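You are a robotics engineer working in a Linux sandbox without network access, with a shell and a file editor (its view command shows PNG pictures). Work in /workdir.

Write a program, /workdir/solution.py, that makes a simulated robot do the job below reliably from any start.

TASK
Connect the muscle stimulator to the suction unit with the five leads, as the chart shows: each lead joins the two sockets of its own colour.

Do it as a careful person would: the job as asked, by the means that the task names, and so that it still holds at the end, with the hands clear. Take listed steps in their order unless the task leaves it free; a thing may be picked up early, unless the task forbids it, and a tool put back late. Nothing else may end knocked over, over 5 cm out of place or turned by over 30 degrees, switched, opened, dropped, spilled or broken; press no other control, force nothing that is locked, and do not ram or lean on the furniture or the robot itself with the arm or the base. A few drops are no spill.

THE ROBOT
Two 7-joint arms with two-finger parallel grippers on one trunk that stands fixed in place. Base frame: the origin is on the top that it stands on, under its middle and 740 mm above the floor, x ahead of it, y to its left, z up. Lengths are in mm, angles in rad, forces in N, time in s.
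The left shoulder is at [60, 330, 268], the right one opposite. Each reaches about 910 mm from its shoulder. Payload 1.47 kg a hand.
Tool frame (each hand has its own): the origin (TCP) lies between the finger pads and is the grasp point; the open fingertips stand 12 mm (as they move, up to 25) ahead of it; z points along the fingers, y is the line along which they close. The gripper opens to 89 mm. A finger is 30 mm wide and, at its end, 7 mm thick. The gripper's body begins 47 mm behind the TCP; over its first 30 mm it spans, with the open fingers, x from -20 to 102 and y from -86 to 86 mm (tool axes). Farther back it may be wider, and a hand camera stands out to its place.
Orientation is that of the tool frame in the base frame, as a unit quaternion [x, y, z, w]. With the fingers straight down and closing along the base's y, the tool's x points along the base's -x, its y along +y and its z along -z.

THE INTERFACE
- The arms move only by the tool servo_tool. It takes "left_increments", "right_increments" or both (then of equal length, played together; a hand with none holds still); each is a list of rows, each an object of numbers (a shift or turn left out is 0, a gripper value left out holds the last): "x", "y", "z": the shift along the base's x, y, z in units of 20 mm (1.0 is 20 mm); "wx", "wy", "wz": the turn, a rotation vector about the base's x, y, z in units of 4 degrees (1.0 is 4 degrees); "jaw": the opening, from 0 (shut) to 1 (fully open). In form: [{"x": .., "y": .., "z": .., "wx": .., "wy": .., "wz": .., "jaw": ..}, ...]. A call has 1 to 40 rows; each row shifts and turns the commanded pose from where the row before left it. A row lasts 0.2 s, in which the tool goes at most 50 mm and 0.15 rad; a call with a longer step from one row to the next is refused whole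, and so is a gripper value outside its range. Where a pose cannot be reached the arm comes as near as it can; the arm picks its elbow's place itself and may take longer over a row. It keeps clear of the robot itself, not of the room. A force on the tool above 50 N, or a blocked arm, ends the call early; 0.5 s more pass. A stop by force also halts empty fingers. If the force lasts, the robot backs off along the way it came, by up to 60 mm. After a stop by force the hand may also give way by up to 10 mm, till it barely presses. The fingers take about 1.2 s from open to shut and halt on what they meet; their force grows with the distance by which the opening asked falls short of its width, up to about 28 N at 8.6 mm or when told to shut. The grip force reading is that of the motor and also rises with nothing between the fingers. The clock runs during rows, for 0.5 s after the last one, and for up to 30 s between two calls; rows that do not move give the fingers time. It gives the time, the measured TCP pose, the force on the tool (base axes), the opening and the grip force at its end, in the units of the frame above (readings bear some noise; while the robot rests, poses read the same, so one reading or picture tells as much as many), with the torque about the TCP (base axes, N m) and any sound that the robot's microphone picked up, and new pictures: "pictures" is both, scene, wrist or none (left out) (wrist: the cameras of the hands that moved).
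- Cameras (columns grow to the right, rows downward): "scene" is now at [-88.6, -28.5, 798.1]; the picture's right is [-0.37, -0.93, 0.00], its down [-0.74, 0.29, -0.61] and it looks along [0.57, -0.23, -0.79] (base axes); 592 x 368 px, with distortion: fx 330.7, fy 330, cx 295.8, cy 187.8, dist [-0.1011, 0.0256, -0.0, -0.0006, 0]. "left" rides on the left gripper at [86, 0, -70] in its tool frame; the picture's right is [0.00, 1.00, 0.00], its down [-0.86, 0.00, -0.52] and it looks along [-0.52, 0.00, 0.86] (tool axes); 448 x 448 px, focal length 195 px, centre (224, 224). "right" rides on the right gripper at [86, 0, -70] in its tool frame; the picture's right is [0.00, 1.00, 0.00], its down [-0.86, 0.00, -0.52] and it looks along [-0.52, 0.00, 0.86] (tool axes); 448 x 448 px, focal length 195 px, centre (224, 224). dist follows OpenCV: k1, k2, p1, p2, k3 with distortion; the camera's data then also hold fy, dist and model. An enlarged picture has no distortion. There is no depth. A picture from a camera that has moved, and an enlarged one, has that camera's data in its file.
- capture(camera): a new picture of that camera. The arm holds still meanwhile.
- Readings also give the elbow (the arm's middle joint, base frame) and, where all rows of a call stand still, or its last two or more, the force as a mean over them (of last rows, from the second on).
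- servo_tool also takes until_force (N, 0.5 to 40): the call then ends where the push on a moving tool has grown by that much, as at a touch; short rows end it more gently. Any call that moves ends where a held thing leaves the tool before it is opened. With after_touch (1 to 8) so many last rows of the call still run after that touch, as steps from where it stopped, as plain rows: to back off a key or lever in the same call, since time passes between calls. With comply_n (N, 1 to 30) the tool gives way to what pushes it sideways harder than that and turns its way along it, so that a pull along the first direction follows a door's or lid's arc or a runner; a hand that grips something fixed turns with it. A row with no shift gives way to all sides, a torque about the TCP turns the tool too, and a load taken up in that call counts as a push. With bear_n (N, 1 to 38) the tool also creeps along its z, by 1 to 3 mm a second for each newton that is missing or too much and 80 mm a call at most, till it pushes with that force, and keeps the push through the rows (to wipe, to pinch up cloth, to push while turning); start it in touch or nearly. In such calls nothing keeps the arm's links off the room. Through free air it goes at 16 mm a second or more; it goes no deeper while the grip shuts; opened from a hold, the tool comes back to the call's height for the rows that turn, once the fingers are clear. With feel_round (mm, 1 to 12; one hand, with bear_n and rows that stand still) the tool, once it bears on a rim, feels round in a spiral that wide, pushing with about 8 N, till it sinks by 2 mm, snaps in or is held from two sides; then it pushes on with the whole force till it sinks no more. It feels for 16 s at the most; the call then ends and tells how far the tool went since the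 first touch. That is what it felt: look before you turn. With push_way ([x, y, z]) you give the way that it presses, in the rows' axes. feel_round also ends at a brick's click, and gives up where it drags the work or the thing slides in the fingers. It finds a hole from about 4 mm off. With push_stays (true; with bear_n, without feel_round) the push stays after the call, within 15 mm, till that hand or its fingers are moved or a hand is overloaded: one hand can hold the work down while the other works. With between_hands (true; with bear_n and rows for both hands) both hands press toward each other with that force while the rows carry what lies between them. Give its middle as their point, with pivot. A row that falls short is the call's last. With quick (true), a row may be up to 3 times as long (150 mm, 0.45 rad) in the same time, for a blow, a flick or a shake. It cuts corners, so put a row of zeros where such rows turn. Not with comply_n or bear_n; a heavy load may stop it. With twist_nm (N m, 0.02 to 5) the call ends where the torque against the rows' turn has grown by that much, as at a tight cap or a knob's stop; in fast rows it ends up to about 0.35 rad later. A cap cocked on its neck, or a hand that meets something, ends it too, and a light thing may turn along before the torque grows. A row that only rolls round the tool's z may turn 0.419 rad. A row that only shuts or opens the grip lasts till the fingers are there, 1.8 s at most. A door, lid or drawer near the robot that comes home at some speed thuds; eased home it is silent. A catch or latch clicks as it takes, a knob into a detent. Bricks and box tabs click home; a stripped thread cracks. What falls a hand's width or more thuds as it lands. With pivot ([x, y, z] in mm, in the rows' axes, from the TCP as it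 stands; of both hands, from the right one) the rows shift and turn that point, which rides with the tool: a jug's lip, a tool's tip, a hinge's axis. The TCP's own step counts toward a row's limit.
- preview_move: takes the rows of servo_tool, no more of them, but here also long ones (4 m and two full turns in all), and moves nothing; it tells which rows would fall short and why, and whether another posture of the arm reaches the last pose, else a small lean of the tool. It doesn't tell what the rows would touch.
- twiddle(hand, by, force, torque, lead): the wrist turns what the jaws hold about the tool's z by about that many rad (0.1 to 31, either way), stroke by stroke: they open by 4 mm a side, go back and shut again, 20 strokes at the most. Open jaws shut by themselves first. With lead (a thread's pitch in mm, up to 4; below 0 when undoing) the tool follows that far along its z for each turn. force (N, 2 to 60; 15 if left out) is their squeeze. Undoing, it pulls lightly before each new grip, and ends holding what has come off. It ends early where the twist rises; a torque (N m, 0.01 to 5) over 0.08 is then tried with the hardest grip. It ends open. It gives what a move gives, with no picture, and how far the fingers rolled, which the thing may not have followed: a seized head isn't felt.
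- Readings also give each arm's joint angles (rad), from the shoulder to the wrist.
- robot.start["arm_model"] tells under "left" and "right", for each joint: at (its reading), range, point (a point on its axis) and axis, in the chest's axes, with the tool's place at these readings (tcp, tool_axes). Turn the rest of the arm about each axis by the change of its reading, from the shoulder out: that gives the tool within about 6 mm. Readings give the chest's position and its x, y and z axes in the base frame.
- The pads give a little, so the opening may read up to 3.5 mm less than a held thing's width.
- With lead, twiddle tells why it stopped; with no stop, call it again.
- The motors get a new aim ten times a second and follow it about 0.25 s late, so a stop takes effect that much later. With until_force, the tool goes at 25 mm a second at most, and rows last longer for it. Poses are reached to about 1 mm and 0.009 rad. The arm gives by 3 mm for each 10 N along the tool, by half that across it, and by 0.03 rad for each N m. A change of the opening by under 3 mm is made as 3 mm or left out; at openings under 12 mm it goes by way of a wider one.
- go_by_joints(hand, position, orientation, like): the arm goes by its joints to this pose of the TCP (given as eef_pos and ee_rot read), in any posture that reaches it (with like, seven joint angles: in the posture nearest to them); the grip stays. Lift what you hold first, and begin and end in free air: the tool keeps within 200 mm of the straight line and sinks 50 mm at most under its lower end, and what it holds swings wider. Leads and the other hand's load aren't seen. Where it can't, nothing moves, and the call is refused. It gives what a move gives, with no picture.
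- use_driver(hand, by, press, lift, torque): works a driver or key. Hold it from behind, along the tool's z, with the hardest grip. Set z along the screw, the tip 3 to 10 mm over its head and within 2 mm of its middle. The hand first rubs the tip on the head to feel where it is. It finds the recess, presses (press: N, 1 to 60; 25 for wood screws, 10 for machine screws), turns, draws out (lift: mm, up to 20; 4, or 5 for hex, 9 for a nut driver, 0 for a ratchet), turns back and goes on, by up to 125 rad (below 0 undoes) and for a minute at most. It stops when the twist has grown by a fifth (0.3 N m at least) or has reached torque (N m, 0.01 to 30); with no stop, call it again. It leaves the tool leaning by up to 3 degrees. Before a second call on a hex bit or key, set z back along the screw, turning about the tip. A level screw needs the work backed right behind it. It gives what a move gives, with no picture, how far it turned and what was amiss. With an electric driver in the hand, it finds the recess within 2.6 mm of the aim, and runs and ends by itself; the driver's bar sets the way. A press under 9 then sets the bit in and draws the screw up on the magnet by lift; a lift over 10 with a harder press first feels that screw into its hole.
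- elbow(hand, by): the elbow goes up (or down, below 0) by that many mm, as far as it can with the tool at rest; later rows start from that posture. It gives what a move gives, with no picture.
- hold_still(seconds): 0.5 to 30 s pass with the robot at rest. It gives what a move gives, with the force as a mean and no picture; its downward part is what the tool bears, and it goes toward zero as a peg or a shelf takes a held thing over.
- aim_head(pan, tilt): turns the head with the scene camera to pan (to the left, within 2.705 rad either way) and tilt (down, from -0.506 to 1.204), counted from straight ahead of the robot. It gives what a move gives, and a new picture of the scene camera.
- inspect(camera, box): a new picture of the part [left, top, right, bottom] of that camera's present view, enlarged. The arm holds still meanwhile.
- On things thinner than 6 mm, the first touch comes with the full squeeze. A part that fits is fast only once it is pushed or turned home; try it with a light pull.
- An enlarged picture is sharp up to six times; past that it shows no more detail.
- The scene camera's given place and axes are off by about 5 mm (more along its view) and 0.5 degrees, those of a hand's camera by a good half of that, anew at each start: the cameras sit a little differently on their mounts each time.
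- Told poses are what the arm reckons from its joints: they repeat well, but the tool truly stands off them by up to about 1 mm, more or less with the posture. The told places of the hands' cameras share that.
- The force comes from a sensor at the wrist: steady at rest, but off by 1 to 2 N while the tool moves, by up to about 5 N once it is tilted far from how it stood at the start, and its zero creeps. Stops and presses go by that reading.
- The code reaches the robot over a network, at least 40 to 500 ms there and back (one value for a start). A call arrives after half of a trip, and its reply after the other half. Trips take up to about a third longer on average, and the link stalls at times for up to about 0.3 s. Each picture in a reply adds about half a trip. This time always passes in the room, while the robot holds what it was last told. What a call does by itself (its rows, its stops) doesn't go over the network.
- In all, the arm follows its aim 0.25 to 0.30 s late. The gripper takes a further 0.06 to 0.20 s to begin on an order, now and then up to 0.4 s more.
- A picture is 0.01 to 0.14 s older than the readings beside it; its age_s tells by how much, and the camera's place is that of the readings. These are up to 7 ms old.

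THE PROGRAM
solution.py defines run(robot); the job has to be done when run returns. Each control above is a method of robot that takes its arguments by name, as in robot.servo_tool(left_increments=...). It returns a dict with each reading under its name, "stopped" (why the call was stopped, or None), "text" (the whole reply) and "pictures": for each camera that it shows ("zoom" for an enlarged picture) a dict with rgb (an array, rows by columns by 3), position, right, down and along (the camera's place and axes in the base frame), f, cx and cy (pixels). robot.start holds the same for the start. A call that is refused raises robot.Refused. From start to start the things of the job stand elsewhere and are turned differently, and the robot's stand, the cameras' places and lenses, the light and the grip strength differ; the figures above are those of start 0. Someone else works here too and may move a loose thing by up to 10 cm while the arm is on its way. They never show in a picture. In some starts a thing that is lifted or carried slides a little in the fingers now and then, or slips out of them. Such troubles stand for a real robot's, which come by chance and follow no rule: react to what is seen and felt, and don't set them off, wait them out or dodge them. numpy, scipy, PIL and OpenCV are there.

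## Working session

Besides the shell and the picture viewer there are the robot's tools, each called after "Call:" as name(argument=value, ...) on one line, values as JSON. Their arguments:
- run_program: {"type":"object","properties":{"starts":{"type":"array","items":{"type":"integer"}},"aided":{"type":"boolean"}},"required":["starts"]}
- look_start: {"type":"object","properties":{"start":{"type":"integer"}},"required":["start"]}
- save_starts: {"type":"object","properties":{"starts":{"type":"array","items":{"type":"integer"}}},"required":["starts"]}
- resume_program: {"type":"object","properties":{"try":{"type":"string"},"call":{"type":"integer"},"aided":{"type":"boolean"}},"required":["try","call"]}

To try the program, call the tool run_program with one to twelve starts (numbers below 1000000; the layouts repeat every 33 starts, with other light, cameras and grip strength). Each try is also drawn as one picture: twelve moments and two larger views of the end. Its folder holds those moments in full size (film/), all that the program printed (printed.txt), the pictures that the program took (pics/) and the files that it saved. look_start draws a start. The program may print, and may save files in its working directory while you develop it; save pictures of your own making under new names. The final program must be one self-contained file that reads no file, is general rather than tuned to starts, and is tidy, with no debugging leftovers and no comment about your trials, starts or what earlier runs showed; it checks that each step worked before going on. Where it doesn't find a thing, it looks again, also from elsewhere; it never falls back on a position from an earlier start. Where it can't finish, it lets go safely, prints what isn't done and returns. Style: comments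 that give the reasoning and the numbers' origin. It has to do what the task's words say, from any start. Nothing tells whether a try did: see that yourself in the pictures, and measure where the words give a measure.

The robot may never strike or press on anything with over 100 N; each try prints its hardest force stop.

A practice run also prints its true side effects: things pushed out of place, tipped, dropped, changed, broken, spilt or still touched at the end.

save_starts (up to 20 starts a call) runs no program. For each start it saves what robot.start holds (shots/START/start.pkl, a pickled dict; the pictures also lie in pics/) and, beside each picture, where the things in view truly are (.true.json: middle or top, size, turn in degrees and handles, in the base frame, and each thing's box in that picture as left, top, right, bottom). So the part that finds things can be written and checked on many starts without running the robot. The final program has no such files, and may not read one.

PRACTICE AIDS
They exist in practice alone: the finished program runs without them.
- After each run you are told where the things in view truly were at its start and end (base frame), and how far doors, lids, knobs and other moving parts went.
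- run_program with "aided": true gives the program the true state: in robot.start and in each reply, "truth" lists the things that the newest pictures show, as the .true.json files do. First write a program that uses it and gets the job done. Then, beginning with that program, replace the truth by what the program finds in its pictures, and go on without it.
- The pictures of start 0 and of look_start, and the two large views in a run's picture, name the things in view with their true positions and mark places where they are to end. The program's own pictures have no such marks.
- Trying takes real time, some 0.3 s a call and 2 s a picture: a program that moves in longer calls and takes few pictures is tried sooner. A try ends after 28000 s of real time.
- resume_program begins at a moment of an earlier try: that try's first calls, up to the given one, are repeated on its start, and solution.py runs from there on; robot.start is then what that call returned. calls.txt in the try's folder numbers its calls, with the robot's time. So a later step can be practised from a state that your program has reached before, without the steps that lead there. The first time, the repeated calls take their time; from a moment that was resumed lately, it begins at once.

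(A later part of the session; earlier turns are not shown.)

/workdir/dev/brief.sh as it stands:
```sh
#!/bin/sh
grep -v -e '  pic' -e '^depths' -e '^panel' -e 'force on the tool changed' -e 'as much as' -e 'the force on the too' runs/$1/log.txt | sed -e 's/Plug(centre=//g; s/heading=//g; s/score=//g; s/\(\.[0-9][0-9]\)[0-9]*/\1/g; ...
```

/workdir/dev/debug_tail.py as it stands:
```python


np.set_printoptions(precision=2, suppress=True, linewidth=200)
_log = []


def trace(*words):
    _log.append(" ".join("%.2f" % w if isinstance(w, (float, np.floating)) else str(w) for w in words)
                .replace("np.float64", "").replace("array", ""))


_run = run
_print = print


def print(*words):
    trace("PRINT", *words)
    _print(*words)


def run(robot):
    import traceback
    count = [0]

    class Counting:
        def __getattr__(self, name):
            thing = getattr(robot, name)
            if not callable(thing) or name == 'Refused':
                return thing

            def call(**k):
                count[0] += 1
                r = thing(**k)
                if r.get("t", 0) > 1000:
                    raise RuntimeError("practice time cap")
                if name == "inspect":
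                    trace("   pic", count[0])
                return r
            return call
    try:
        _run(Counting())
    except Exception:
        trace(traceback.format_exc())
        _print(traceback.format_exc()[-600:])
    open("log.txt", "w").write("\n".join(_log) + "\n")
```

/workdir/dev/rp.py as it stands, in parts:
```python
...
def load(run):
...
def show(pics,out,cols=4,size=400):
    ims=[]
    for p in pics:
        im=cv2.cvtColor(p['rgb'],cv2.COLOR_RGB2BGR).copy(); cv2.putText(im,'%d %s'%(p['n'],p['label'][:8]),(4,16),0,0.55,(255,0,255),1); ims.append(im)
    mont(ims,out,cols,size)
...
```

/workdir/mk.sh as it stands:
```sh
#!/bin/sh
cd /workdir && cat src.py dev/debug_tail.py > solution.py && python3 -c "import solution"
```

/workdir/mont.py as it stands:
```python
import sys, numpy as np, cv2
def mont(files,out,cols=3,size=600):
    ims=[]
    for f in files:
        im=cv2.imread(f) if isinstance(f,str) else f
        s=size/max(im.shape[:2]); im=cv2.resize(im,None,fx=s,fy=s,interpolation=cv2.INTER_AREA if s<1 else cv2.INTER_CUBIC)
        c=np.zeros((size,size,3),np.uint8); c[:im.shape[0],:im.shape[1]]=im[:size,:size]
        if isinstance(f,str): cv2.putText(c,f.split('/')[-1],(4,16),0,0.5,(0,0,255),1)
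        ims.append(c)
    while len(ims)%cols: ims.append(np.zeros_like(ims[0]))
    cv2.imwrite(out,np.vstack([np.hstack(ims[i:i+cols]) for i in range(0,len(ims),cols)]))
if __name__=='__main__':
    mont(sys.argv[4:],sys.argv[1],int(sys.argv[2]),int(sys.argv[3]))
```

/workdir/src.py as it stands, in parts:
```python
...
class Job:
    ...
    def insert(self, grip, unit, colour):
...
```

Call:
resume_program(try="021_start19", call=118)

```text
start 19: the program ran to its end; ended at 259 s after 31 calls; force stops 0; side effects: none; picture: runs/026_start19/film.png
truly, at the start (base frame, mm): red lead middle [413.0, -304.0, 13.0]; red plug middle [184.0, -309.0, 17.0], turned 92.0 degrees; red plug middle [642.0, -299.0, 17.0], turned 92.0 degrees; yellow lead middle [411.0, -242.0, 13.0]; yellow plug middle [183.0, -247.0, 17.0], turned 92.0 degrees; yellow plug middle [640.0, -237.0, 17.0], turned -90.0 degrees; blue lead middle [414.0, -335.0, 13.0]; blue plug middle [185.0, -340.0, 17.0], turned -93.0 degrees; blue plug middle [642.0, -330.0, 17.0], turned -90.0 degrees; green lead middle [411.0, -211.0, 13.0]; green plug middle [182.0, -216.0, 17.0], turned 92.0 degrees; green plug middle [640.0, -206.0, 17.0], turned -89.0 degrees; black lead middle [412.0, -272.0, 13.0]; black plug middle [184.0, -278.0, 17.0], turned -120.0 degrees; black plug middle [641.0, -268.0, 17.0], turned -90.0 degrees; wiring chart middle [388.0, 103.0, 133.0], turned -13.0 degrees
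truly, at the end (base frame, mm): red lead middle [406.0, -319.0, 21.0]; red plug middle [203.0, -311.0, 17.0], turned 76.0 degrees; red plug middle [501.0, -194.0, 50.0], turned -171.0 degrees; yellow lead middle [374.0, -297.0, 29.0]; yellow plug middle [241.0, -200.0, 50.0], turned 177.0 degrees; yellow plug middle [457.0, -195.0, 50.0], turned 179.0 degrees; blue lead middle [436.0, -286.0, 29.0]; blue plug middle [285.0, -199.0, 50.0], turned 176.0 degrees; blue plug middle [589.0, -193.0, 50.0], turned -173.0 degrees; green lead middle [414.0, -211.0, 13.0]; green plug middle [185.0, -219.0, 17.0], turned -87.0 degrees; black lead middle [425.0, -293.0, 26.0]; black plug middle [372.0, -197.0, 50.0], turned 17.0 degrees; black plug middle [621.0, -281.0, 17.0], turned -87.0 degrees; muscle stimulator middle [284.0, -129.0, 59.0], turned 1.0 degrees; wiring chart middle [388.0, 103.0, 133.0], turned -13.0 degrees
```

```bash
cd /workdir; grep -v '  pic' runs/026_start19/log.txt | sed 's/  */ /g' | cut -c1-250 | tail -n +3
```

```text
held [-11.4 10.5 31.3] [ 1.25 -1.05 0.71] [ 0.65 0.33 0.1 2.03 0.43 0.57 -2.72]
in hand [1.19 0.51 1.17] 6.25 0.69
socket [ 0.17 -1.29] 0.95
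 press 0.00 -3.28 [-0.04 0. ] [0. 0.] 0.00
 press 0.70 -0.17 [0.1 0.5] [-0.01 0.2 ] 3.00
 press 5.69 0.03 [ 0.2 -0.3] [-0.9 1. ] 6.00
 press 9.69 -0.07 [0.2 0. ] [-0.56 1. ] 9.12
 press 17.09 0.03 [ 0.2 -0.1] [-0.79 1.4 ] 12.92
push False 0.03 17.09 [-0.4 -0.7 -0.3]
stopped right stopped in row 2 (right hand): it sank and bears again, or i [ 1. -0.4 -2.6]
felt [ 3.9 -3.14 4. ] t: 238.8
left_eef_pos: [456.0, -83.3, 119.3]
left_ee_rot: [-0.008, 0.984, -0.18, 0.001]
left_contact_force: [-10.5, 10.3, 31.5]
left_mean force: [-9.69, 8.97, 30.34]
left_still pressing with: 32
left_
felt pos [ 0. -3.1 0. ] rot [-1.5 -1.6 2.3] F [ 1. -0.4 -2.6] L [-10. 10. 32.] [ 1.1 -0.3 0.1] 
heard snap
stopped right stopped in row 11 (right hand): the force on the tool change [ 0.2 -0.6 -0.3]
half pos [ 0.1 0.4 -0.4] rot [-0.2 -0.6 0.5] F [ 0.2 -0.6 -0.3] L [-8. 8. 30.] [ 1.1 -0.3 0.1] snap
behind 5.50 [90.97 0. 0. ]
swing right [ 0.2 0.18 -0.07 1.87 0.11 1.08 1.64]
panel [ 0.9 -0.76 -0. ] 0.62
depths 8.9/0/0.64 9.1/1/0.66 11.8/18/0.08 8.8/-1/0.64 11.3/-21/0.12
swing right [-0.37 -1.19 0.52 2.81 0.56 1.5 1.34]
panel [ 1.98 -0.11 -0. ] 0.63
depths 11.5/19/0.08 7.6/0/0.61 9.2/1/0.64 11.6/-20/0.08 10.1/-3/0.78
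```

```bash
cd /workdir && ./mk.sh && cp src.py dev/src_v4.py
```

```text
(no output)
```

Call:
run_program(starts=[200,201,202,203,204,206,209,212,217,226,227,230])

```text
start 200: the program ran to its end; ended at 969 s after 555 calls; force stops 1, the hardest at 50 N; side effects: none; picture: runs/027_start200/film.png
truly, at the start (base frame, mm): red lead middle [425.0, -411.0, 13.0]; red plug middle [198.0, -383.0, 17.0], turned 83.0 degrees; red plug middle [652.0, -440.0, 17.0], turned 84.0 degrees; yellow lead middle [432.0, -350.0, 13.0]; yellow plug middle [206.0, -321.0, 17.0], turned 83.0 degrees; yellow plug middle [660.0, -378.0, 17.0], turned -98.0 degrees; blue lead middle [421.0, -442.0, 13.0]; blue plug middle [194.0, -413.0, 17.0], turned 85.0 degrees; blue plug middle [648.0, -471.0, 17.0], turned -98.0 degrees; green lead middle [437.0, -319.0, 13.0]; green plug middle [210.0, -290.0, 17.0], turned 83.0 degrees; green plug middle [663.0, -348.0, 17.0], turned -97.0 degrees; black lead middle [428.0, -380.0, 13.0]; black plug middle [202.0, -352.0, 17.0], turned 87.0 degrees; black plug middle [656.0, -409.0, 17.0], turned -98.0 degrees; wiring chart middle [433.0, 13.0, 133.0], turned -17.0 degrees
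truly, at the end (base frame, mm): red lead middle [367.0, -387.0, 31.0]; red plug middle [225.0, -276.0, 50.0], turned 147.0 degrees; red plug middle [527.0, -315.0, 50.0], turned -23.0 degrees; yellow lead middle [385.0, -394.0, 27.0]; yellow plug middle [268.0, -282.0, 50.0], turned 169.0 degrees; yellow plug middle [484.0, -309.0, 50.0], turned -9.0 degrees; blue lead middle [449.0, -396.0, 26.0]; blue plug middle [313.0, -288.0, 49.0], turned 38.0 degrees; blue plug middle [614.0, -327.0, 49.0], turned -14.0 degrees; green lead middle [441.0, -402.0, 29.0]; green plug middle [356.0, -293.0, 50.0], turned -3.0 degrees; green plug middle [571.0, -321.0, 50.0], turned -5.0 degrees; black lead middle [491.0, -445.0, 21.0]; black plug middle [400.0, -299.0, 50.0], turned 56.0 degrees; black plug middle [651.0, -417.0, 17.0], turned -15.0 degrees; muscle stimulator middle [321.0, -219.0, 59.0], turned -7.0 degrees
Trouble: the left hand does not meet the unit's top.
Trouble: the left hand does not meet the unit's top.
Trouble: the left hand does not meet the unit's top.
Trouble: the left hand does not meet the unit's top.
Trouble: the left hand does not meet the unit's top.
Trouble: the left hand does not meet the unit's top.
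Trouble: the left hand does not meet the unit's top.
Trouble: the left hand does not meet the unit's top.
Trouble: the left hand does not meet the unit's top.
Trouble: the left hand does not meet the unit's top.
Trouble: the left hand does not meet the unit's top.
Trouble: the left hand does not meet the unit's top.
Trouble: the left hand does not meet the unit's top.
Not plugged in: black at the suction unit

start 201: the program ran to its end; ended at 1002 s after 481 calls; force stops 0; side effects: es black b is still touched; picture: runs/027_start201/film.png
truly, at the start (base frame, mm): red lead middle [452.0, -433.0, 13.0]; red plug middle [223.0, -434.0, 17.0], turned 91.0 degrees; red plug middle [681.0, -432.0, 17.0], turned 91.0 degrees; yellow lead middle [451.0, -371.0, 13.0]; yellow plug middle [223.0, -372.0, 17.0], turned 91.0 degrees; yellow plug middle [680.0, -370.0, 17.0], turned -91.0 degrees; blue lead middle [452.0, -464.0, 13.0]; blue plug middle [223.0, -464.0, 17.0], turned -94.0 degrees; blue plug middle [681.0, -463.0, 17.0], turned -91.0 degrees; green lead middle [452.0, -340.0, 13.0]; green plug middle [223.0, -341.0, 17.0], turned 91.0 degrees; green plug middle [680.0, -339.0, 17.0], turned -90.0 degrees; black lead middle [451.0, -401.0, 13.0]; black plug middle [223.0, -402.0, 17.0], turned -121.0 degrees; black plug middle [681.0, -401.0, 17.0], turned -91.0 degrees; wiring chart middle [487.0, -58.0, 133.0], turned -1.0 degrees
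truly, at the end (base frame, mm): red lead middle [394.0, -416.0, 33.0]; red plug middle [541.0, -325.0, 50.0], turned -167.0 degrees; yellow lead middle [427.0, -415.0, 30.0]; yellow plug middle [497.0, -325.0, 50.0], turned 1.0 degrees; blue lead middle [476.0, -417.0, 28.0]; blue plug middle [629.0, -324.0, 49.0], turned -4.0 degrees; green lead middle [471.0, -419.0, 29.0]; green plug middle [368.0, -326.0, 50.0], turned 1.0 degrees; green plug middle [585.0, -324.0, 50.0], turned 1.0 degrees; black lead middle [522.0, -439.0, 31.0]; black plug middle [413.0, -325.0, 50.0], turned 10.0 degrees; black plug middle [672.0, -359.0, 49.0], turned 0.0 degrees; suction unit middle [585.0, -255.0, 59.0], turned 0.0 degrees; wiring chart middle [487.0, -58.0, 133.0], turned -1.0 degrees; electrotherapy board middle [455.0, -345.0, 5.0], turned 0.0 degrees; muscle stimulator middle [324.0, -256.0, 59.0], turned 0.0 degrees
Trouble: the left hand does not meet the unit's top.
Trouble: the left hand does not meet the unit's top.
Trouble: the left hand does not meet the unit's top.
Trouble: the left hand does not meet the unit's top.
Trouble: the left hand does not meet the unit's top.
Trouble: the left hand does not meet the unit's top.
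Trouble: the left hand does not meet the unit's top.
Trouble: the left hand does not meet the unit's top.
Trouble: the left hand does not meet the unit's top.
n.py", line 157, in go
    if not self.move(*goals, **options):
           ~~~~~~~~~^^^^^^^^^^^^^^^^^^^
  File "solution.py", line 152, in move
    return self.play(rows + [{}], **options)
           ~~~~~~~~~^^^^^^^^^^^^^^^^^^^^^^^^
  File "solution.py", line 132, in play
    self.reply = self.robot.servo_tool(**{self.side + "_increments": rows[first:first + 40]}, **options)
                 ~~~~~~~~~~~~~~~~~~~~~^^^^^^^^^^^^^^^^^^^^^^^^^^^^^^^^^^^^^^^^^^^^^^^^^^^^^^^^^^^^^^^^^^
  File "solution.py", line 944, in call
    raise RuntimeError("practice time cap")
RuntimeError: practice time cap

start 202: the program ran to its end; ended at 488 s after 311 calls; force stops 0; side effects: none; picture: runs/027_start202/film.png
truly, at the start (base frame, mm): red lead middle [479.0, -250.0, 13.0]; red plug middle [256.0, -301.0, 17.0], turned 103.0 degrees; red plug middle [702.0, -200.0, 17.0], turned 103.0 degrees; yellow lead middle [465.0, -190.0, 13.0]; yellow plug middle [242.0, -240.0, 17.0], turned 103.0 degrees; yellow plug middle [689.0, -140.0, 17.0], turned -78.0 degrees; blue lead middle [486.0, -281.0, 13.0]; blue plug middle [263.0, -331.0, 17.0], turned -82.0 degrees; blue plug middle [709.0, -230.0, 17.0], turned -78.0 degrees; green lead middle [459.0, -159.0, 13.0]; green plug middle [235.0, -210.0, 17.0], turned 103.0 degrees; green plug middle [682.0, -110.0, 17.0], turned -78.0 degrees; black lead middle [472.0, -220.0, 13.0]; black plug middle [249.0, -270.0, 17.0], turned -109.0 degrees; black plug middle [695.0, -170.0, 17.0], turned -79.0 degrees; wiring chart middle [401.0, 113.0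, 133.0], turned 15.0 degrees
truly, at the end (base frame, mm): red lead middle [419.0, -244.0, 34.0]; red plug middle [245.0, -192.0, 50.0], turned 18.0 degrees; red plug middle [541.0, -125.0, 50.0], turned -113.0 degrees; yellow lead middle [448.0, -239.0, 30.0]; yellow plug middle [288.0, -182.0, 50.0], turned 30.0 degrees; yellow plug middle [499.0, -134.0, 50.0], turned 13.0 degrees; blue lead middle [497.0, -228.0, 28.0]; blue plug middle [331.0, -172.0, 50.0], turned 80.0 degrees; blue plug middle [627.0, -106.0, 50.0], turned 9.0 degrees; green lead middle [493.0, -234.0, 30.0]; green plug middle [373.0, -163.0, 50.0], turned 14.0 degrees; green plug middle [585.0, -115.0, 50.0], turned 14.0 degrees; black lead middle [550.0, -225.0, 31.0]; black plug middle [417.0, -154.0, 50.0], turned 166.0 degrees; black plug middle [670.0, -96.0, 50.0], turned 12.0 degrees; muscle stimulator middle [316.0, -104.0, 59.0], turned 13.0 degrees
All ten plugs are home.

start 203: the program ran to its end; ended at 1001 s after 517 calls; force stops 1, the hardest at 50 N; side effects: none; picture: runs/027_start203/film.png
truly, at the start (base frame, mm): red lead middle [405.0, -477.0, 13.0]; red plug middle [178.0, -447.0, 17.0], turned 83.0 degrees; red plug middle [632.0, -506.0, 17.0], turned 84.0 degrees; yellow lead middle [413.0, -415.0, 13.0]; yellow plug middle [186.0, -385.0, 17.0], turned 83.0 degrees; yellow plug middle [640.0, -445.0, 17.0], turned -99.0 degrees; blue lead middle [401.0, -508.0, 13.0]; blue plug middle [174.0, -477.0, 17.0], turned 85.0 degrees; blue plug middle [628.0, -537.0, 17.0], turned -99.0 degrees; green lead middle [417.0, -384.0, 13.0]; green plug middle [190.0, -354.0, 17.0], turned 83.0 degrees; green plug middle [644.0,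 -415.0, 17.0], turned -98.0 degrees; black lead middle [409.0, -445.0, 13.0]; black plug middle [182.0, -416.0, 17.0], turned 86.0 degrees; black plug middle [636.0, -476.0, 17.0], turned -98.0 degrees; wiring chart middle [479.0, -113.0, 133.0], turned -10.0 degrees
truly, at the end (base frame, mm): red lead middle [353.0, -453.0, 32.0]; red plug middle [206.0, -341.0, 50.0], turned 14.0 degrees; red plug middle [507.0, -380.0, 50.0], turned -20.0 degrees; yellow lead middle [367.0, -462.0, 29.0]; yellow plug middle [249.0, -347.0, 50.0], turned 156.0 degrees; yellow plug middle [464.0, -374.0, 50.0], turned -9.0 degrees; blue lead middle [414.0, -508.0, 21.0]; blue plug middle [293.0, -353.0, 49.0], turned 142.0 degrees; blue plug middle [604.0, -543.0, 17.0], turned -51.0 degrees; green lead middle [408.0, -445.0, 20.0]; green plug middle [214.0, -360.0, 17.0], turned 73.0 degrees; black lead middle [473.0, -483.0, 22.0]; black plug middle [380.0, -364.0, 50.0], turned 8.0 degrees; black plug middle [684.0, -494.0, 16.0], turned -71.0 degrees; muscle stimulator middle [302.0, -283.0, 59.0], turned -8.0 degrees; wiring chart middle [479.0, -113.0, 133.0], turned -10.0 degrees
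Trouble: the left hand does not meet the unit's top.
Trouble: the left hand does not meet the unit's top.
Trouble: the left hand does not meet the unit's top.
Trouble: the left hand does not meet the unit's top.
Trouble: the green plug lies where the fingers can't get at it.
Trouble: the green plug lies where the fingers can't get at it.
Trouble: the green plug lies where the fingers can't get at it.
Trouble: the green plug lies where the fingers can't get at it.
Trouble: the left hand does not meet the unit's top.
Trouble: the left hand does not meet the unit's top.
Trouble: the left hand does not meet the unit's top.
Trouble: the left hand does not meet the unit's top.
Trouble: the left hand does not meet the unit's top.
Trouble: the left hand does not meet the unit's top.
Trouble: the left hand does not meet the unit's top.
Trouble: the left hand does not meet the unit's top.
Trouble: the green plug lies where the fingers can't get at it.
Trouble: the green plug lies where the fingers can't get at it.
n.py", line 157, in go
    if not self.move(*goals, **options):
           ~~~~~~~~~^^^^^^^^^^^^^^^^^^^
  File "solution.py", line 152, in move
    return self.play(rows + [{}], **options)
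           ~~~~~~~~~^^^^^^^^^^^^^^^^^^^^^^^^
  File "solution.py", line 132, in play
    self.reply = self.robot.servo_tool(**{self.side + "_increments": rows[first:first + 40]}, **options)
                 ~~~~~~~~~~~~~~~~~~~~~^^^^^^^^^^^^^^^^^^^^^^^^^^^^^^^^^^^^^^^^^^^^^^^^^^^^^^^^^^^^^^^^^^
  File "solution.py", line 944, in call
    raise RuntimeError("practice time cap")
RuntimeError: practice time cap

start 204: the program ran to its end; ended at 579 s after 319 calls; force stops 0; side effects: none; picture: runs/027_start204/film.png
truly, at the start (base frame, mm): red lead middle [550.0, -359.0, 13.0]; red plug middle [328.0, -415.0, 17.0], turned 105.0 degrees; red plug middle [772.0, -302.0, 17.0], turned 105.0 degrees; yellow lead middle [534.0, -299.0, 13.0]; yellow plug middle [313.0, -355.0, 17.0], turned 105.0 degrees; yellow plug middle [756.0, -242.0, 17.0], turned -77.0 degrees; blue lead middle [558.0, -389.0, 13.0]; blue plug middle [336.0, -445.0, 17.0], turned 106.0 degrees; blue plug middle [779.0, -332.0, 17.0], turned -77.0 degrees; green lead middle [527.0, -268.0, 13.0]; green plug middle [305.0, -325.0, 17.0], turned 105.0 degrees; black lead middle [542.0, -328.0, 13.0]; black plug middle [320.0, -385.0, 17.0], turned 108.0 degrees; black plug middle [764.0, -272.0, 17.0], turned -77.0 degrees; wiring chart middle [406.0, 16.0, 133.0], turned 8.0 degrees; muscle stimulator middle [379.0, -215.0, 59.0], turned 14.0 degrees
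truly, at the end (base frame, mm): red lead middle [492.0, -354.0, 34.0]; red plug middle [314.0, -307.0, 50.0], turned 15.0 degrees; red plug middle [610.0, -233.0, 50.0], turned -121.0 degrees; yellow lead middle [517.0, -348.0, 29.0]; yellow plug middle [357.0, -296.0, 50.0], turned 17.0 degrees; yellow plug middle [567.0, -243.0, 50.0], turned 15.0 degrees; blue lead middle [563.0, -337.0, 30.0]; blue plug middle [400.0, -286.0, 50.0], turned 38.0 degrees; green lead middle [550.0, -333.0, 28.0]; green plug middle [442.0, -275.0, 50.0], turned 14.0 degrees; green plug middle [652.0, -222.0, 50.0], turned 15.0 degrees; black lead middle [619.0, -331.0, 31.0]; black plug middle [485.0, -264.0, 50.0], turned 29.0 degrees; muscle stimulator middle [383.0, -218.0, 59.0], turned 14.0 degrees; electrotherapy board middle [531.0, -274.0, 5.0], turned 14.0 degrees; wiring chart middle [406.0, 16.0, 133.0], turned 8.0 degrees
All ten plugs are home.

start 206: the program ran to its end; ended at 595 s after 321 calls; force stops 0; side effects: none; picture: runs/027_start206/film.png
truly, at the start (base frame, mm): red lead middle [489.0, -387.0, 13.0]; red plug middle [264.0, -427.0, 17.0], turned 101.0 degrees; red plug middle [714.0, -347.0, 17.0], turned 101.0 degrees; yellow lead middle [478.0, -327.0, 13.0]; yellow plug middle [253.0, -366.0, 17.0], turned 100.0 degrees; yellow plug middle [703.0, -286.0, 17.0], turned -81.0 degrees; blue lead middle [495.0, -418.0, 13.0]; blue plug middle [269.0, -458.0, 17.0], turned -84.0 degrees; blue plug middle [720.0, -378.0, 17.0], turned -81.0 degrees; green lead middle [473.0, -296.0, 13.0]; green plug middle [248.0, -336.0, 17.0], turned 100.0 degrees; black lead middle [483.0, -356.0, 13.0]; black plug middle [258.0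, -397.0, 17.0], turned -111.0 degrees; black plug middle [709.0, -317.0, 17.0], turned -81.0 degrees; wiring chart middle [424.0, 1.0, 133.0], turned 12.0 degrees; muscle stimulator middle [329.0, -232.0, 59.0], turned 10.0 degrees
truly, at the end (base frame, mm): red lead middle [425.0, -383.0, 32.0]; red plug middle [258.0, -318.0, 50.0], turned -177.0 degrees; red plug middle [557.0, -266.0, 50.0], turned -3.0 degrees; yellow lead middle [462.0, -372.0, 30.0]; yellow plug middle [302.0, -311.0, 50.0], turned 18.0 degrees; yellow plug middle [514.0, -273.0, 50.0], turned 11.0 degrees; blue lead middle [507.0, -367.0, 28.0]; blue plug middle [345.0, -303.0, 50.0], turned 20.0 degrees; blue plug middle [644.0, -250.0, 50.0], turned 8.0 degrees; green lead middle [507.0, -369.0, 29.0]; green plug middle [387.0, -296.0, 50.0], turned 10.0 degrees; green plug middle [601.0, -258.0, 50.0], turned 11.0 degrees; black lead middle [563.0, -365.0, 31.0]; black plug middle [431.0, -288.0, 50.0], turned 42.0 degrees; muscle stimulator middle [333.0, -235.0, 59.0], turned 10.0 degrees; electrotherapy board middle [476.0, -301.0, 5.0], turned 10.0 degrees
All ten plugs are home.

start 209: the program ran to its end; ended at 566 s after 316 calls; force stops 0; side effects: none; picture: runs/027_start209/film.png
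truly, at the start (base frame, mm): red lead middle [522.0, -317.0, 13.0]; red plug middle [298.0, -363.0, 17.0], turned 102.0 degrees; red plug middle [746.0, -271.0, 17.0], turned 102.0 degrees; yellow lead middle [509.0, -257.0, 13.0]; yellow plug middle [286.0, -303.0, 17.0], turned 102.0 degrees; yellow plug middle [734.0, -210.0, 17.0], turned -79.0 degrees; blue lead middle [529.0, -348.0, 13.0]; blue plug middle [304.0, -394.0, 17.0], turned -83.0 degrees; blue plug middle [752.0, -301.0, 17.0], turned -79.0 degrees; green lead middle [503.0, -226.0, 13.0]; green plug middle [279.0, -272.0, 17.0], turned 102.0 degrees; green plug middle [727.0, -180.0, 17.0], turned -79.0 degrees; black lead middle [515.0, -286.0, 13.0]; black plug middle [292.0, -333.0, 17.0], turned -110.0 degrees; black plug middle [740.0, -241.0, 17.0], turned -80.0 degrees
truly, at the end (base frame, mm): red lead middle [463.0, -310.0, 34.0]; red plug middle [290.0, -254.0, 50.0], turned 15.0 degrees; red plug middle [588.0, -193.0, 50.0], turned -27.0 degrees; yellow lead middle [493.0, -305.0, 30.0]; yellow plug middle [333.0, -247.0, 50.0], turned 123.0 degrees; yellow plug middle [545.0, -202.0, 50.0], turned 11.0 degrees; blue lead middle [543.0, -296.0, 29.0]; blue plug middle [376.0, -237.0, 49.0], turned 39.0 degrees; blue plug middle [674.0, -175.0, 50.0], turned 10.0 degrees; green lead middle [537.0, -300.0, 30.0]; green plug middle [419.0, -228.0, 50.0], turned 12.0 degrees; green plug middle [631.0, -184.0, 50.0], turned 12.0 degrees; black lead middle [594.0, -293.0, 30.0]; black plug middle [462.0, -219.0, 50.0], turned 91.0 degrees; muscle stimulator middle [362.0, -169.0, 59.0], turned 12.0 degrees; electrotherapy board middle [507.0, -231.0, 5.0], turned 12.0 degrees
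All ten plugs are home.

start 212: the program ran to its end; ended at 869 s after 539 calls; force stops 0; side effects: none; picture: runs/027_start212/film.png
truly, at the start (base frame, mm): red lead middle [403.0, -396.0, 13.0]; red plug middle [177.0, -359.0, 17.0], turned 81.0 degrees; red plug middle [629.0, -434.0, 17.0], turned 82.0 degrees; yellow lead middle [413.0, -335.0, 13.0]; yellow plug middle [188.0, -297.0, 17.0], turned 81.0 degrees; yellow plug middle [639.0, -373.0, 17.0], turned -101.0 degrees; blue lead middle [398.0, -427.0, 13.0]; blue plug middle [172.0, -389.0, 17.0], turned 83.0 degrees; blue plug middle [624.0, -464.0, 17.0], turned -100.0 degrees; green lead middle [418.0, -304.0, 13.0]; green plug middle [193.0, -267.0, 17.0], turned 81.0 degrees; green plug middle [644.0, -342.0, 17.0], turned -100.0 degrees; black lead middle [408.0, -365.0, 13.0]; black plug middle [182.0, -328.0, 17.0], turned 84.0 degrees; black plug middle [634.0, -403.0, 17.0], turned -100.0 degrees; wiring chart middle [482.0, -30.0, 133.0], turned -8.0 degrees
truly, at the end (base frame, mm): red lead middle [347.0, -369.0, 33.0]; red plug middle [210.0, -253.0, 50.0], turned 167.0 degrees; red plug middle [509.0, -303.0, 50.0], turned -178.0 degrees; yellow lead middle [372.0, -376.0, 29.0]; yellow plug middle [252.0, -261.0, 50.0], turned 164.0 degrees; yellow plug middle [466.0, -296.0, 50.0], turned -13.0 degrees; blue lead middle [428.0, -382.0, 29.0]; blue plug middle [296.0, -267.0, 50.0], turned 126.0 degrees; blue plug middle [596.0, -318.0, 50.0], turned -16.0 degrees; green lead middle [422.0, -386.0, 29.0]; green plug middle [339.0, -275.0, 50.0], turned -8.0 degrees; green plug middle [553.0, -310.0, 50.0], turned -8.0 degrees; black lead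 middle [465.0, -429.0, 23.0]; black plug middle [383.0, -282.0, 50.0], turned 0.0 degrees; black plug middle [630.0, -407.0, 17.0], turned -22.0 degrees; muscle stimulator middle [308.0, -199.0, 59.0], turned -10.0 degrees
Trouble: the left hand does not meet the unit's top.
Trouble: the left hand does not meet the unit's top.
Trouble: the left hand does not meet the unit's top.
Trouble: the left hand does not meet the unit's top.
Trouble: the left hand does not meet the unit's top.
Trouble: the left hand does not meet the unit's top.
Trouble: the left hand does not meet the unit's top.
Trouble: the left hand does not meet the unit's top.
Trouble: the left hand does not meet the unit's top.
Trouble: the left hand does not meet the unit's top.
Trouble: the left hand does not meet the unit's top.
Trouble: the left hand does not meet the unit's top.
Not plugged in: black at the suction unit

start 217: the program ran to its end; ended at 581 s after 322 calls; force stops 0; side effects: none; picture: runs/027_start217/film.png
truly, at the start (base frame, mm): red lead middle [413.0, -304.0, 13.0]; red plug middle [184.0, -309.0, 17.0], turned 92.0 degrees; red plug middle [642.0, -299.0, 17.0], turned 92.0 degrees; yellow lead middle [411.0, -242.0, 13.0]; yellow plug middle [183.0, -247.0, 17.0], turned 92.0 degrees; yellow plug middle [640.0, -237.0, 17.0], turned -90.0 degrees; blue lead middle [414.0, -335.0, 13.0]; blue plug middle [185.0, -340.0, 17.0], turned -93.0 degrees; blue plug middle [642.0, -330.0, 17.0], turned -90.0 degrees; green lead middle [411.0, -211.0, 13.0]; green plug middle [182.0, -216.0, 17.0], turned 92.0 degrees; green plug middle [640.0, -206.0, 17.0], turned -89.0 degrees; black lead middle [412.0, -272.0, 13.0]; black plug middle [184.0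, -278.0, 17.0], turned -120.0 degrees; black plug middle [641.0, -268.0, 17.0], turned -90.0 degrees; wiring chart middle [388.0, 103.0, 133.0], turned -13.0 degrees
truly, at the end (base frame, mm): red lead middle [351.0, -289.0, 32.0]; red plug middle [196.0, -200.0, 50.0], turned 177.0 degrees; red plug middle [500.0, -194.0, 50.0], turned -137.0 degrees; yellow lead middle [387.0, -285.0, 29.0]; yellow plug middle [241.0, -199.0, 50.0], turned 175.0 degrees; yellow plug middle [457.0, -194.0, 50.0], turned 3.0 degrees; blue lead middle [433.0, -284.0, 26.0]; blue plug middle [285.0, -198.0, 49.0], turned 152.0 degrees; blue plug middle [588.0, -192.0, 50.0], turned -4.0 degrees; green lead middle [427.0, -287.0, 29.0]; green plug middle [328.0, -197.0, 50.0], turned 2.0 degrees; green plug middle [545.0, -192.0, 50.0], turned 2.0 degrees; black lead middle [489.0, -293.0, 30.0]; black plug middle [372.0, -196.0, 50.0], turned 10.0 degrees; black plug middle [632.0, -190.0, 50.0], turned 1.0 degrees; muscle stimulator middle [283.0, -128.0, 59.0], turned 1.0 degrees
All ten plugs are home.

start 226: the program ran to its end; ended at 757 s after 450 calls; force stops 0; side effects: none; picture: runs/027_start226/film.png
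truly, at the start (base frame, mm): red lead middle [476.0, -232.0, 13.0]; red plug middle [250.0, -272.0, 17.0], turned 101.0 degrees; red plug middle [701.0, -192.0, 17.0], turned 101.0 degrees; yellow lead middle [465.0, -171.0, 13.0]; yellow plug middle [240.0, -211.0, 17.0], turned 100.0 degrees; yellow plug middle [690.0, -131.0, 17.0], turned -81.0 degrees; blue lead middle [481.0, -263.0, 13.0]; blue plug middle [256.0, -302.0, 17.0], turned 102.0 degrees; blue plug middle [706.0, -223.0, 17.0], turned -81.0 degrees; green lead middle [460.0, -140.0, 13.0]; green plug middle [234.0, -180.0, 17.0], turned 100.0 degrees; green plug middle [685.0, -101.0, 17.0], turned -80.0 degrees; black lead middle [470.0, -201.0, 13.0]; black plug middle [245.0, -241.0, 17.0], turned 104.0 degrees; black plug middle [696.0, -162.0, 17.0], turned -81.0 degrees; suction unit middle [572.0, -31.0, 59.0], turned 10.0 degrees
truly, at the end (base frame, mm): red lead middle [415.0, -228.0, 33.0]; red plug middle [248.0, -163.0, 50.0], turned 11.0 degrees; red plug middle [547.0, -110.0, 50.0], turned -7.0 degrees; yellow lead middle [440.0, -227.0, 29.0]; yellow plug middle [291.0, -155.0, 50.0], turned -177.0 degrees; yellow plug middle [504.0, -118.0, 50.0], turned 10.0 degrees; blue lead middle [497.0, -210.0, 26.0]; blue plug middle [335.0, -148.0, 50.0], turned 26.0 degrees; blue plug middle [633.0, -95.0, 50.0], turned 7.0 degrees; green lead middle [510.0, -226.0, 29.0]; green plug middle [378.0, -140.0, 51.0], turned -1.0 degrees; green plug middle [590.0, -102.0, 50.0], turned 9.0 degrees; black lead middle [535.0, -202.0, 31.0]; black plug middle [421.0, -134.0, 50.0], turned 129.0 degrees; black plug middle [677.0, -87.0, 50.0], turned 9.0 degrees; muscle stimulator middle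 [322.0, -79.0, 59.0], turned 10.0 degrees
Trouble: the green plug did not snap home.
Trouble: the green plug has slipped in the fingers.
Trouble: the green plug has slipped in the fingers.
Trouble: the green plug did not snap home.
All ten plugs are home.

start 227: the program ran to its end; ended at 497 s after 331 calls; force stops 1, the hardest at 50 N; side effects: none; picture: runs/027_start227/film.png
truly, at the start (base frame, mm): red lead middle [635.0, -368.0, 13.0]; red plug middle [448.0, -499.0, 17.0], turned 126.0 degrees; yellow lead middle [600.0, -318.0, 13.0]; yellow plug middle [413.0, -448.0, 17.0], turned 125.0 degrees; blue lead middle [654.0, -394.0, 13.0]; blue plug middle [466.0, -525.0, 17.0], turned -59.0 degrees; blue plug middle [841.0, -262.0, 17.0], turned -56.0 degrees; green lead middle [582.0, -292.0, 13.0]; green plug middle [395.0, -423.0, 17.0], turned 125.0 degrees; black lead middle [617.0, -342.0, 13.0]; black plug middle [430.0, -474.0, 17.0], turned -86.0 degrees; black plug middle [805.0, -211.0, 17.0], turned -56.0 degrees; wiring chart middle [387.0, -21.0, 133.0], turned 15.0 degrees; muscle stimulator middle [425.0, -294.0, 59.0], turned 35.0 degrees; suction unit middle [638.0, -145.0, 59.0], turned 35.0 degrees; electrotherapy board middle [583.0, -293.0, 5.0], turned 35.0 degrees
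truly, at the end (base frame, mm): red lead middle [575.0, -391.0, 32.0]; red plug middle [395.0, -404.0, 50.0], turned 41.0 degrees; yellow lead middle [606.0, -349.0, 20.0]; yellow plug middle [431.0, -379.0, 50.0], turned 72.0 degrees; blue lead middle [642.0, -342.0, 26.0]; blue plug middle [468.0, -354.0, 49.0], turned -163.0 degrees; green lead middle [609.0, -328.0, 21.0]; green plug middle [502.0, -328.0, 50.0], turned -147.0 degrees; black lead middle [693.0, -318.0, 30.0]; black plug middle [539.0, -303.0, 50.0], turned 56.0 degrees; black plug middle [751.0, -154.0, 50.0], turned 35.0 degrees; muscle stimulator middle [427.0, -297.0, 59.0], turned 35.0 degrees; electrotherapy board middle [585.0, -296.0, 5.0], turned 35.0 degrees; wiring chart middle [387.0, -21.0, 133.0], turned 15.0 degrees; suction unit middle [640.0, -147.0, 59.0], turned 35.0 degrees
Trouble: it found no way there; nothing moved.
Trouble: it found no way there; nothing moved.
Trouble: it found no way there; nothing moved.
Trouble: it found no way there; nothing moved.
Trouble: it found no way there; nothing moved.
Trouble: it found no way there; nothing moved.
Trouble: it found no way there; nothing moved.
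Trouble: it found no way there; nothing moved.
Trouble: the green plug lies where the fingers can't get at it.
Trouble: the green plug lies where the fingers can't get at it.
Trouble: the green plug lies where the fingers can't get at it.
Trouble: the green plug lies where the fingers can't get at it.
Stopping: it found no way there; nothing moved.
Not plugged in: red at the muscle stimulator, yellow at the suction unit, green at the suction unit, black at the suction unit

start 230: the program ran to its end; ended at 953 s after 607 calls; force stops 0; side effects: none; picture: runs/027_start230/film.png
truly, at the start (base frame, mm): red lead middle [510.0, -198.0, 13.0]; red plug middle [289.0, -257.0, 17.0], turned 105.0 degrees; red plug middle [731.0, -139.0, 17.0], turned 106.0 degrees; yellow lead middle [494.0, -139.0, 13.0]; yellow plug middle [273.0, -197.0, 17.0], turned 105.0 degrees; yellow plug middle [715.0, -80.0, 17.0], turned -76.0 degrees; blue lead middle [519.0, -229.0, 13.0]; blue plug middle [297.0, -287.0, 17.0], turned 107.0 degrees; blue plug middle [739.0, -169.0, 17.0], turned -76.0 degrees; green lead middle [486.0, -108.0, 13.0]; green plug middle [265.0, -167.0, 17.0], turned 105.0 degrees; green plug middle [707.0, -50.0, 17.0], turned -75.0 degrees; black lead middle [502.0, -168.0, 13.0]; black plug middle [281.0, -227.0, 17.0], turned 109.0 degrees; black plug middle [723.0, -109.0, 17.0], turned -76.0 degrees; wiring chart middle [443.0, 179.0, 133.0], turned 15.0 degrees
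truly, at the end (base frame, mm): red lead middle [455.0, -200.0, 32.0]; red plug middle [281.0, -149.0, 50.0], turned 20.0 degrees; red plug middle [575.0, -75.0, 50.0], turned -15.0 degrees; yellow lead middle [477.0, -198.0, 29.0]; yellow plug middle [323.0, -139.0, 50.0], turned 28.0 degrees; yellow plug middle [534.0, -86.0, 50.0], turned 13.0 degrees; blue lead middle [551.0, -160.0, 25.0]; blue plug middle [367.0, -128.0, 49.0], turned 56.0 degrees; blue plug middle [662.0, -53.0, 50.0], turned 20.0 degrees; green lead middle [560.0, -197.0, 30.0]; green plug middle [408.0, -118.0, 50.0], turned 19.0 degrees; green plug middle [668.0, -96.0, 21.0], turned 49.0 degrees; black lead middle [593.0, -175.0, 30.0]; black plug middle [451.0, -106.0, 50.0], turned 23.0 degrees; black plug middle [703.0, -42.0, 50.0], turned 13.0 degrees; muscle stimulator middle [349.0, -60.0, 59.0], turned 14.0 degrees
Trouble: the green plug did not snap home.
Trouble: the green plug did not snap home.
Trouble: the green plug has slipped in the fingers.
Trouble: the green plug has slipped in the fingers.
Trouble: the fingers met something on the way down.
Trouble: the green plug did not snap home.
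Trouble: the green plug did not snap home.
Trouble: the green plug did not snap home.
Trouble: the green plug did not snap home.
Trouble: the green plug did not snap home.
Trouble: the green plug did not snap home.
Trouble: the green plug is no longer there.
Not plugged in: green at the suction unit
```

```bash
cd /workdir; for r in 200 201 203 212; do echo "--- $r"; grep -B6 -m1 'PRINT Trouble: the left' runs/027_start$r/log.txt | sed 's/  */ /g' | cut -c1-150 | tail -4; grep -e '^hold' -e '^held' runs/027_start$r/log.txt | sed 's/  */ /g' | awk '/^hold/{h=$0} /^held/{if (h ~ /\[ ?[56]/) print h, $0}' | cut -c1-170; done; grep -h -B3 -A2 -e '5[0-9] N' -e 'above' -e 'overload' runs/027_start{200,203,227}/log.txt | cut -c1-150 | head -30
```

```text
--- 200
shut 14.00 28.00 [-0.1 0.1 0. ]
hold [ 621.32 -207.84 117.98] [ -7.29 12. -20. ]
stopped left stopped in row 9 (left hand): the force on the tool passed i [-0.3 0.7 1.9]
PRINT Trouble: the left hand does not meet the unit's top.
hold [ 621.06 -208.69 117.98] [ -7.46 12. -20. ] held [-9.6 13.9 31.2] [2.64 1.59 3.62] [ 0.64 0.98 0.15 1.02 0.08 0.77 -2.59]
hold [ 539.15 -198.32 118.49] [ -7.44 0. -20. ] held [-9.5 14.5 32.2] [ 2.85 -0.08 0.41] [ 0.59 0.83 0.25 1.24 0.14 0.88 -2.62]
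hold [ 582.56 -205.96 118.44] [ -7.3 4. -20. ] held [-9.6 15.6 32.4] [2.64 0.56 1.56] [ 0.51 0.97 0.4 1.06 -0.08 0.89 -2.52]
--- 201
shut 13.60 28.20 [ 1.2 -0.8 0.3]
hold [ 660.89 -213.16 116.46] [ 0.13 24. -20. ]
stopped left stopped in row 8 (left hand): the force on the tool changed [-0.1 0.1 1.8]
PRINT Trouble: the left hand does not meet the unit's top.
hold [ 620.03 -209.84 118.14] [ 0.27 10. -20. ] held [-13.1 12.2 31.9] [ 1.57 -0.36 3.26] [ 0.63 0.99 0.2 1.01 -0.01 0.77 -2.4 ]
hold [ 536.69 -210.3 118.49] [ 0.15 0. -20. ] held [-12. 14.6 32.2] [ 2.21 -2.9 0.61] [ 0.59 0.84 0.29 1.26 0.06 0.81 -2.41]
hold [ 581.73 -212.05 118.48] [ 0.2 2. -20. ] held [-12.9 14.2 32.4] [ 1.17 -1.75 1.22] [ 0.5 1. 0.46 1.02 -0.16 0.91 -2.35]
--- 203
shut 14.00 28.00 [ 0.3 -0.3 0.2]
hold [ 596.88 -276.83 116.46] [ -7.61 24. -20. ]
stopped left stopped in row 9 (left hand): the force on the tool changed [ 0.5 -0.9 2.3]
PRINT Trouble: the left hand does not meet the unit's top.
hold [ 518.84 -265.55 118.48] [ -7.57 2. -20. ] held [-9.2 13.8 31.9] [ 1.56 -0.65 1.12] [ 0.66 0.98 0.35 1.02 -0.03 0.9 -2.44]
hold [ 559.38 -272.61 117.98] [ -7.54 12. -20. ] held [-10.7 14.6 31.8] [ 1.52 -0.19 3.62] [ 0.64 1.02 0.4 1. -0.27 0.76 -2.29]
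--- 212
shut 13.60 28.10 [0.2 0.3 0.1]
hold [ 649.24 -213.27 117.08] [ -9.83 20. -20. ]
stopped left stopped in row 10 (left hand): the force on the tool changed [-0.2 0.9 1.8]
PRINT Trouble: the left hand does not meet the unit's top.
hold [ 608.14 -203.12 118.26] [ -9.74 8. -20. ] held [-12.2 11.4 31.2] [ 1.16 -0.18 2.14] [ 0.66 0.97 0.11 1. 0.19 0.86 -2.69]
hold [ 525.55 -189.42 118.49] [ -9.74 0. -20. ] held [-11.1 12.9 31.5] [ 1.45 -2.78 0.31] [ 0.65 0.77 0.17 1.33 0.24 0.86 -2.71]
hold [ 570.03 -198.52 118.49] [ -9.53 0. -20. ] held [-11.9 14.3 31.7] [ 2.07 -1.58 -0.09] [ 0.55 0.97 0.33 1.01 0.04 1. -2.62]
    plug, cable, others = self.look_closely(plug, unit, colour)
                          ~~~~~~~~~~~~~~~~~^^^^^^^^^^^^^^^^^^^^
  File "solution.py", line 663, in look_closely
    self.right.go(*travel, above, jaw=JAW_PLUG)
    ~~~~~~~~~~~~~^^^^^^^^^^^^^^^^^^^^^^^^^^^^^^
  File "solution.py", line 157, in go
```

```bash
cd /workdir && grep -h -B2 -A1 -e 'passed' runs/027_start*/log.txt | cut -c1-130; echo ---227; dev/brief.sh 027_start227 130 | grep -v -e '^ press' -e '^stopped' | grep -B3 -A0 'no way' | head -24; dev/brief.sh 027_start227 130 | grep -B4 -m1 "can't get"; echo ---203;  dev/brief.sh 027_start203 130 | grep -B4 -m1 "can't get"
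```

```text
shut 14.00 28.00 [-0.1  0.1  0. ]
hold [ 621.32 -207.84  117.98] [ -7.29  12.   -20.  ]
stopped left stopped in row 9 (left hand): the force on the tool passed i [-0.3  0.7  1.9]
PRINT Trouble: the left hand does not meet the unit's top.
--
shut 14.00 28.30 [-0.5 -0.3 -0.5]
hold [ 220.08 -228.03  118.49] [ -7.75   0.   -20.  ]
stopped left stopped in row 9 (left hand): the force on the tool passed i [-0.1 -0.1  0.4]
held [-2.1 16.  31.5] [ 0.72 -1.17  1.21] [ 0.59  0.42  0.69  2.07 -0.21  0.43 -1.92]
--
shut 14.00 28.20 [0.3 0.4 0.3]
hold [ 399.08 -258.31  118.49] [ 35.44   0.   -20.  ]
stopped left stopped in row 10 (left hand): the force on the tool passed  [-0.2 -0.2  0.5]
held [-8.6 12.8 31.4] [ 0.42 -2.29  1.31] [ 0.77  0.63  0.34  1.65 -0.41  0.56 -1.2 ]
---227
heard snap
push True 8.80 17.66 [ 0.2 -3.1 0.9]
== plug_in 1 yellow 245.20
PRINT Trouble: it found no way there; nothing moved.
== plug_in 1 yellow 252.20
PRINT Trouble: it found no way there; nothing moved.
== plug_in 1 yellow 256.60
PRINT Trouble: it found no way there; nothing moved.
== plug_in 1 yellow 260.90
PRINT Trouble: it found no way there; nothing moved.
== lay_out 1 green 265.30
PRINT Trouble: it found no way there; nothing moved.
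== lay_out 1 green 269.70
PRINT Trouble: it found no way there; nothing moved.
== lay_out 1 green 274.10
PRINT Trouble: it found no way there; nothing moved.
== lay_out 1 green 278.50
PRINT Trouble: it found no way there; nothing moved.
--
seat [125.29 -0.23 0. ]
heard snap
push True 7.92 14.91 [ 0. -0.8 -0.1]
PRINT Stopping: it found no way there; nothing moved.
== plug_in 1 green 340.90
swing right [0.09 0.78 0.06 0.98 0.08 1.35 1.06]
plug [ 754.39 -179.44] 43.09 0.72 near [(([ 754.35, -181.58]), (43.0), (0.65))]
others [([ -1., -26.]), ([ -3., -66.])]
PRINT Trouble: the green plug lies where the fingers can't get at it.
---203
== plug_in 0 green 464.60
swing right [-1.22 -1.22 0.59 2.78 0.61 1.59 0.68]
plug [ 196.73 -356.8 ] 174.41 0.69 near [(([ 197.74, -356.73]), (-7.0), (0.58))]
others []
PRINT Trouble: the green plug lies where the fingers can't get at it.
```

```bash
cd /workdir && for r in 226 230; do echo "--- $r"; n=$(grep -n -m1 PRINT runs/027_start$r/log.txt | cut -d: -f1); m=$(head -$n runs/027_start$r/log.txt | grep -n '^==' | tail -1 | cut -d: -f1); sed -n "$m,${n}p" runs/027_start$r/log.txt | grep -v -e '^stopped left' -e '^swing' -e '^hold' | sed 's/  */ /g' | cut -c1-120 | head -44; done
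```

```text
--- 226
== plug_in 0 green 293.20
 pic 176
panel [ 0.67 -0.23 -0. ] 0.74
depths 10.5/22/0.07 7.1/0/0.64 8.8/1/0.66 10.5/-22/0.08 12.2/-20/0.14
 pic 178
plug [ 250.92 -176.62] 183.82 0.72 near [(([ 251.53, -176.88]), (183.0), (0.7379513382911682))]
others []
aside [ 50.49 -98.57 0. ]
grasp [183.39 15. -20. ] 18.50 False
stopped right stopped in row 10 (right hand): the force on the tool change [-0.2 0. 0.4]
down [-0.01 -0.1 -0.62] [-0.2 0. 0.4]
shut 14.10 28.00 [-1.3 0.7 3.9]
 pic 189
plug [ 302.93 -274.88] 183.39 0.74 near [(([ 294.16, -277.24]), (196.0), (0.8465321063995361))]
others []
grasp [195.74 0. 0. ] 18.50 True
stopped right stopped in row 9 (right hand): the force on the tool changed [-0.8 0. 3.4]
down [ 0.41 -0.15 3.7 ] [-0.8 0. 3.4]
shut 14.10 27.60 [ 0.4 -0.8 0.7]
held [-12.6 10.4 30.2] [ 0.92 -0.73 0.91] [ 0.75 0. 0.1 2.48 0.5 0.39 -2.56]
 pic 198
in hand [-0.19 0.08 -0.25] -6.10 0.72
socket [ 0.29 -1.07] 0.95
seat [99.87 0.26 0. ]
 press 0.00 -3.26 [ 0.83 -0.4 ] [0. 0.] 0.00
 press -0.02 -0.00 [-0.85 0.6 ] [-0.1 0. ] 3.00
 press -0.08 2.31 [ 0.17 -0.4 ] [ 0.12 -0.2 ] 6.00
 press 6.52 2.56 [0.43 0.3 ] [ 0.69 -1.3 ] 9.00
 press 12.80 2.52 [0.23 1. ] [-2.84 3. ] 12.19
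 press 16.11 2.82 [0.18 0.2 ] [ 1.56 -5.4 ] 15.45
 press 25.69 2.86 [-0.13 0.3 ] [-3.45 3.1 ] 19.10
 press 31.17 2.93 [0.26 0.5 ] [ 1.78 -4.4 ] 22.38
 press 26.90 8.14 [-0.75 -0. ] [-0.01 -1.7 ] 25.73
 press 32.42 8.47 [ 0.01 -0.7 ] [-0.36 2. ] 29.14
 press 35.28 10.36 [-0.22 -0.3 ] [ 2.08 -1.7 ] 32.58
 press 28.28 17.00 [0.04 1.6 ] [ 4.42 -7.7 ] 36.01
push False 17.00 28.28 [0.1 0.1 0.1]
 pic 215
behind 5.50 [99.87 0. 0. ]
 press 0.00 -0.08 [-0.35 0.7 ] [0. 0.] 0.00
 press 0.20 3.20 [ 0.4 -1.2] [-0.03 0.1 ] 3.00
 press 0.08 6.02 [-0.3 0.5] [-0.12 0. ] 6.00
 press 0.10 8.80 [-0.07 0.4 ] [-0.02 0. ] 9.00
 press 0.10 12.16 [ 0.56 -1. ] [-0.02 -0.2 ] 12.00
--- 230
== plug_in 1 green 378.10
 pic 238
panel [0.4 0.08 0. ] 0.61
depths 8.2/1/0.63 8.9/0/0.65 12.5/-17/0.07 9.2/-1/0.62 10.8/-20/0.14
 pic 240
plug [ 741.27 -161.5 ] -3.91 0.80 near [(([ 741.84, -161.65]), (-4.0), (0.8193930387496948))]
others [([-28., 37.])]
grasp [-4.14 20. 4. ] 18.50 True
down [-0.74 0.97 0.34] [0.3 0.5 0.3]
shut 14.10 25.80 [0.3 0.6 0.5]
held [-16.4 6.9 31.4] [1.1 0.26 0.61] [ 0.5 0.41 -0.08 1.91 0.52 0.67 -2.85]
 pic 249
in hand [ 0.6 -0.03 0.39] -0.04 0.60
socket [-0.83 0.3 ] 0.98
seat [104.72 20.16 0. ]
 press 0.00 -2.71 [ 0.16 -0.41] [0. 0.] 0.00
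 press 1.19 -0.75 [-0.26 0.39] [-0.21 0.2 ] 3.00
 press 4.15 -0.60 [-0.09 -0.11] [0.46 0. ] 6.00
 press 9.43 -0.48 [-0.02 -0.21] [-2.68 0.6 ] 11.00
 press 13.51 -0.58 [-0.4 -0.11] [-2.1 1.1] 16.00
 press 17.81 0.20 [ 0.22 -2.01] [0.49 2.1 ] 21.00
push False 0.20 17.81 [-0.2 -1.5 -0.5]
stopped right stopped in row 2 (right hand): it sank and bears again, or i [ 0.8 -0.1 0.8]
felt [ 1.48 3.58 -3.59] t: 433.4
left_eef_pos: [584.9, 52.5, 119.2]
left_ee_rot: [-0.125, 0.976, -0.176, 0.023]
left_contact_force: [-11.3, 5.8, 30.5]
left_mean force: [-12.63, 6.36, 31.26]
left_still pressing with: 32
left_
 press 0.00 12.58 [-0. 0.] [0. 0.] 0.00
push False 12.58 0.00 [-0.5 0. 0.1]
 pic 263
behind 5.70 [104.72 0. 0. ]
 press 0.00 0.21 [-0.26 -0.3 ] [0. 0.] 0.00
 press 0.14 3.22 [-0.22 -0.2 ] [-0.24 0. ] 3.00
 press 0.05 6.05 [1.1 0.8] [ 0.19 -0.1 ] 6.00
 press 0.03 8.99 [-0.7 -0.2] [ 0.1 -0.2] 9.00
 press 0.05 12.68 [-0.02 0.5 ] [-0.22 0.2 ] 12.00
push False 12.68 0.05 [0. 0.1 0. ]
 press 0.00 12.61 [-0.31 3.6 ] [0. 0.] 0.00
push False 12.61 0.00 [-0.1 -0.1 0.2]
 press 0.00 12.61 [-0.31 -2.4 ] [0. 0.] 0.00
push False 12.61 0.00 [ 0.1 -0.1 0.1]
```

```bash
cd /workdir && cat > dev/pc.py <<'EOF'
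"""pc.py cols size RUN:call,call ... -> v/a.png"""
import sys; sys.path.insert(0,'/workdir/dev')
from rp import *
sel=[]
for a in sys.argv[3:]:
    run,calls=a.split(':'); pics,_,L=load(run)
    by={int(L[p['line']].split()[-1]):p for p in pics}
    for c in calls.split(','):
        p=by[int(c)]; p['n']=int(c); sel.append(p)
show(sel,'/workdir/v/a.png',int(sys.argv[1]),int(sys.argv[2]))
EOF
python3 dev/pc.py 4 448 027_start226:176,189,198,215 027_start230:238,240,249,263
```

```text
(no output)
```

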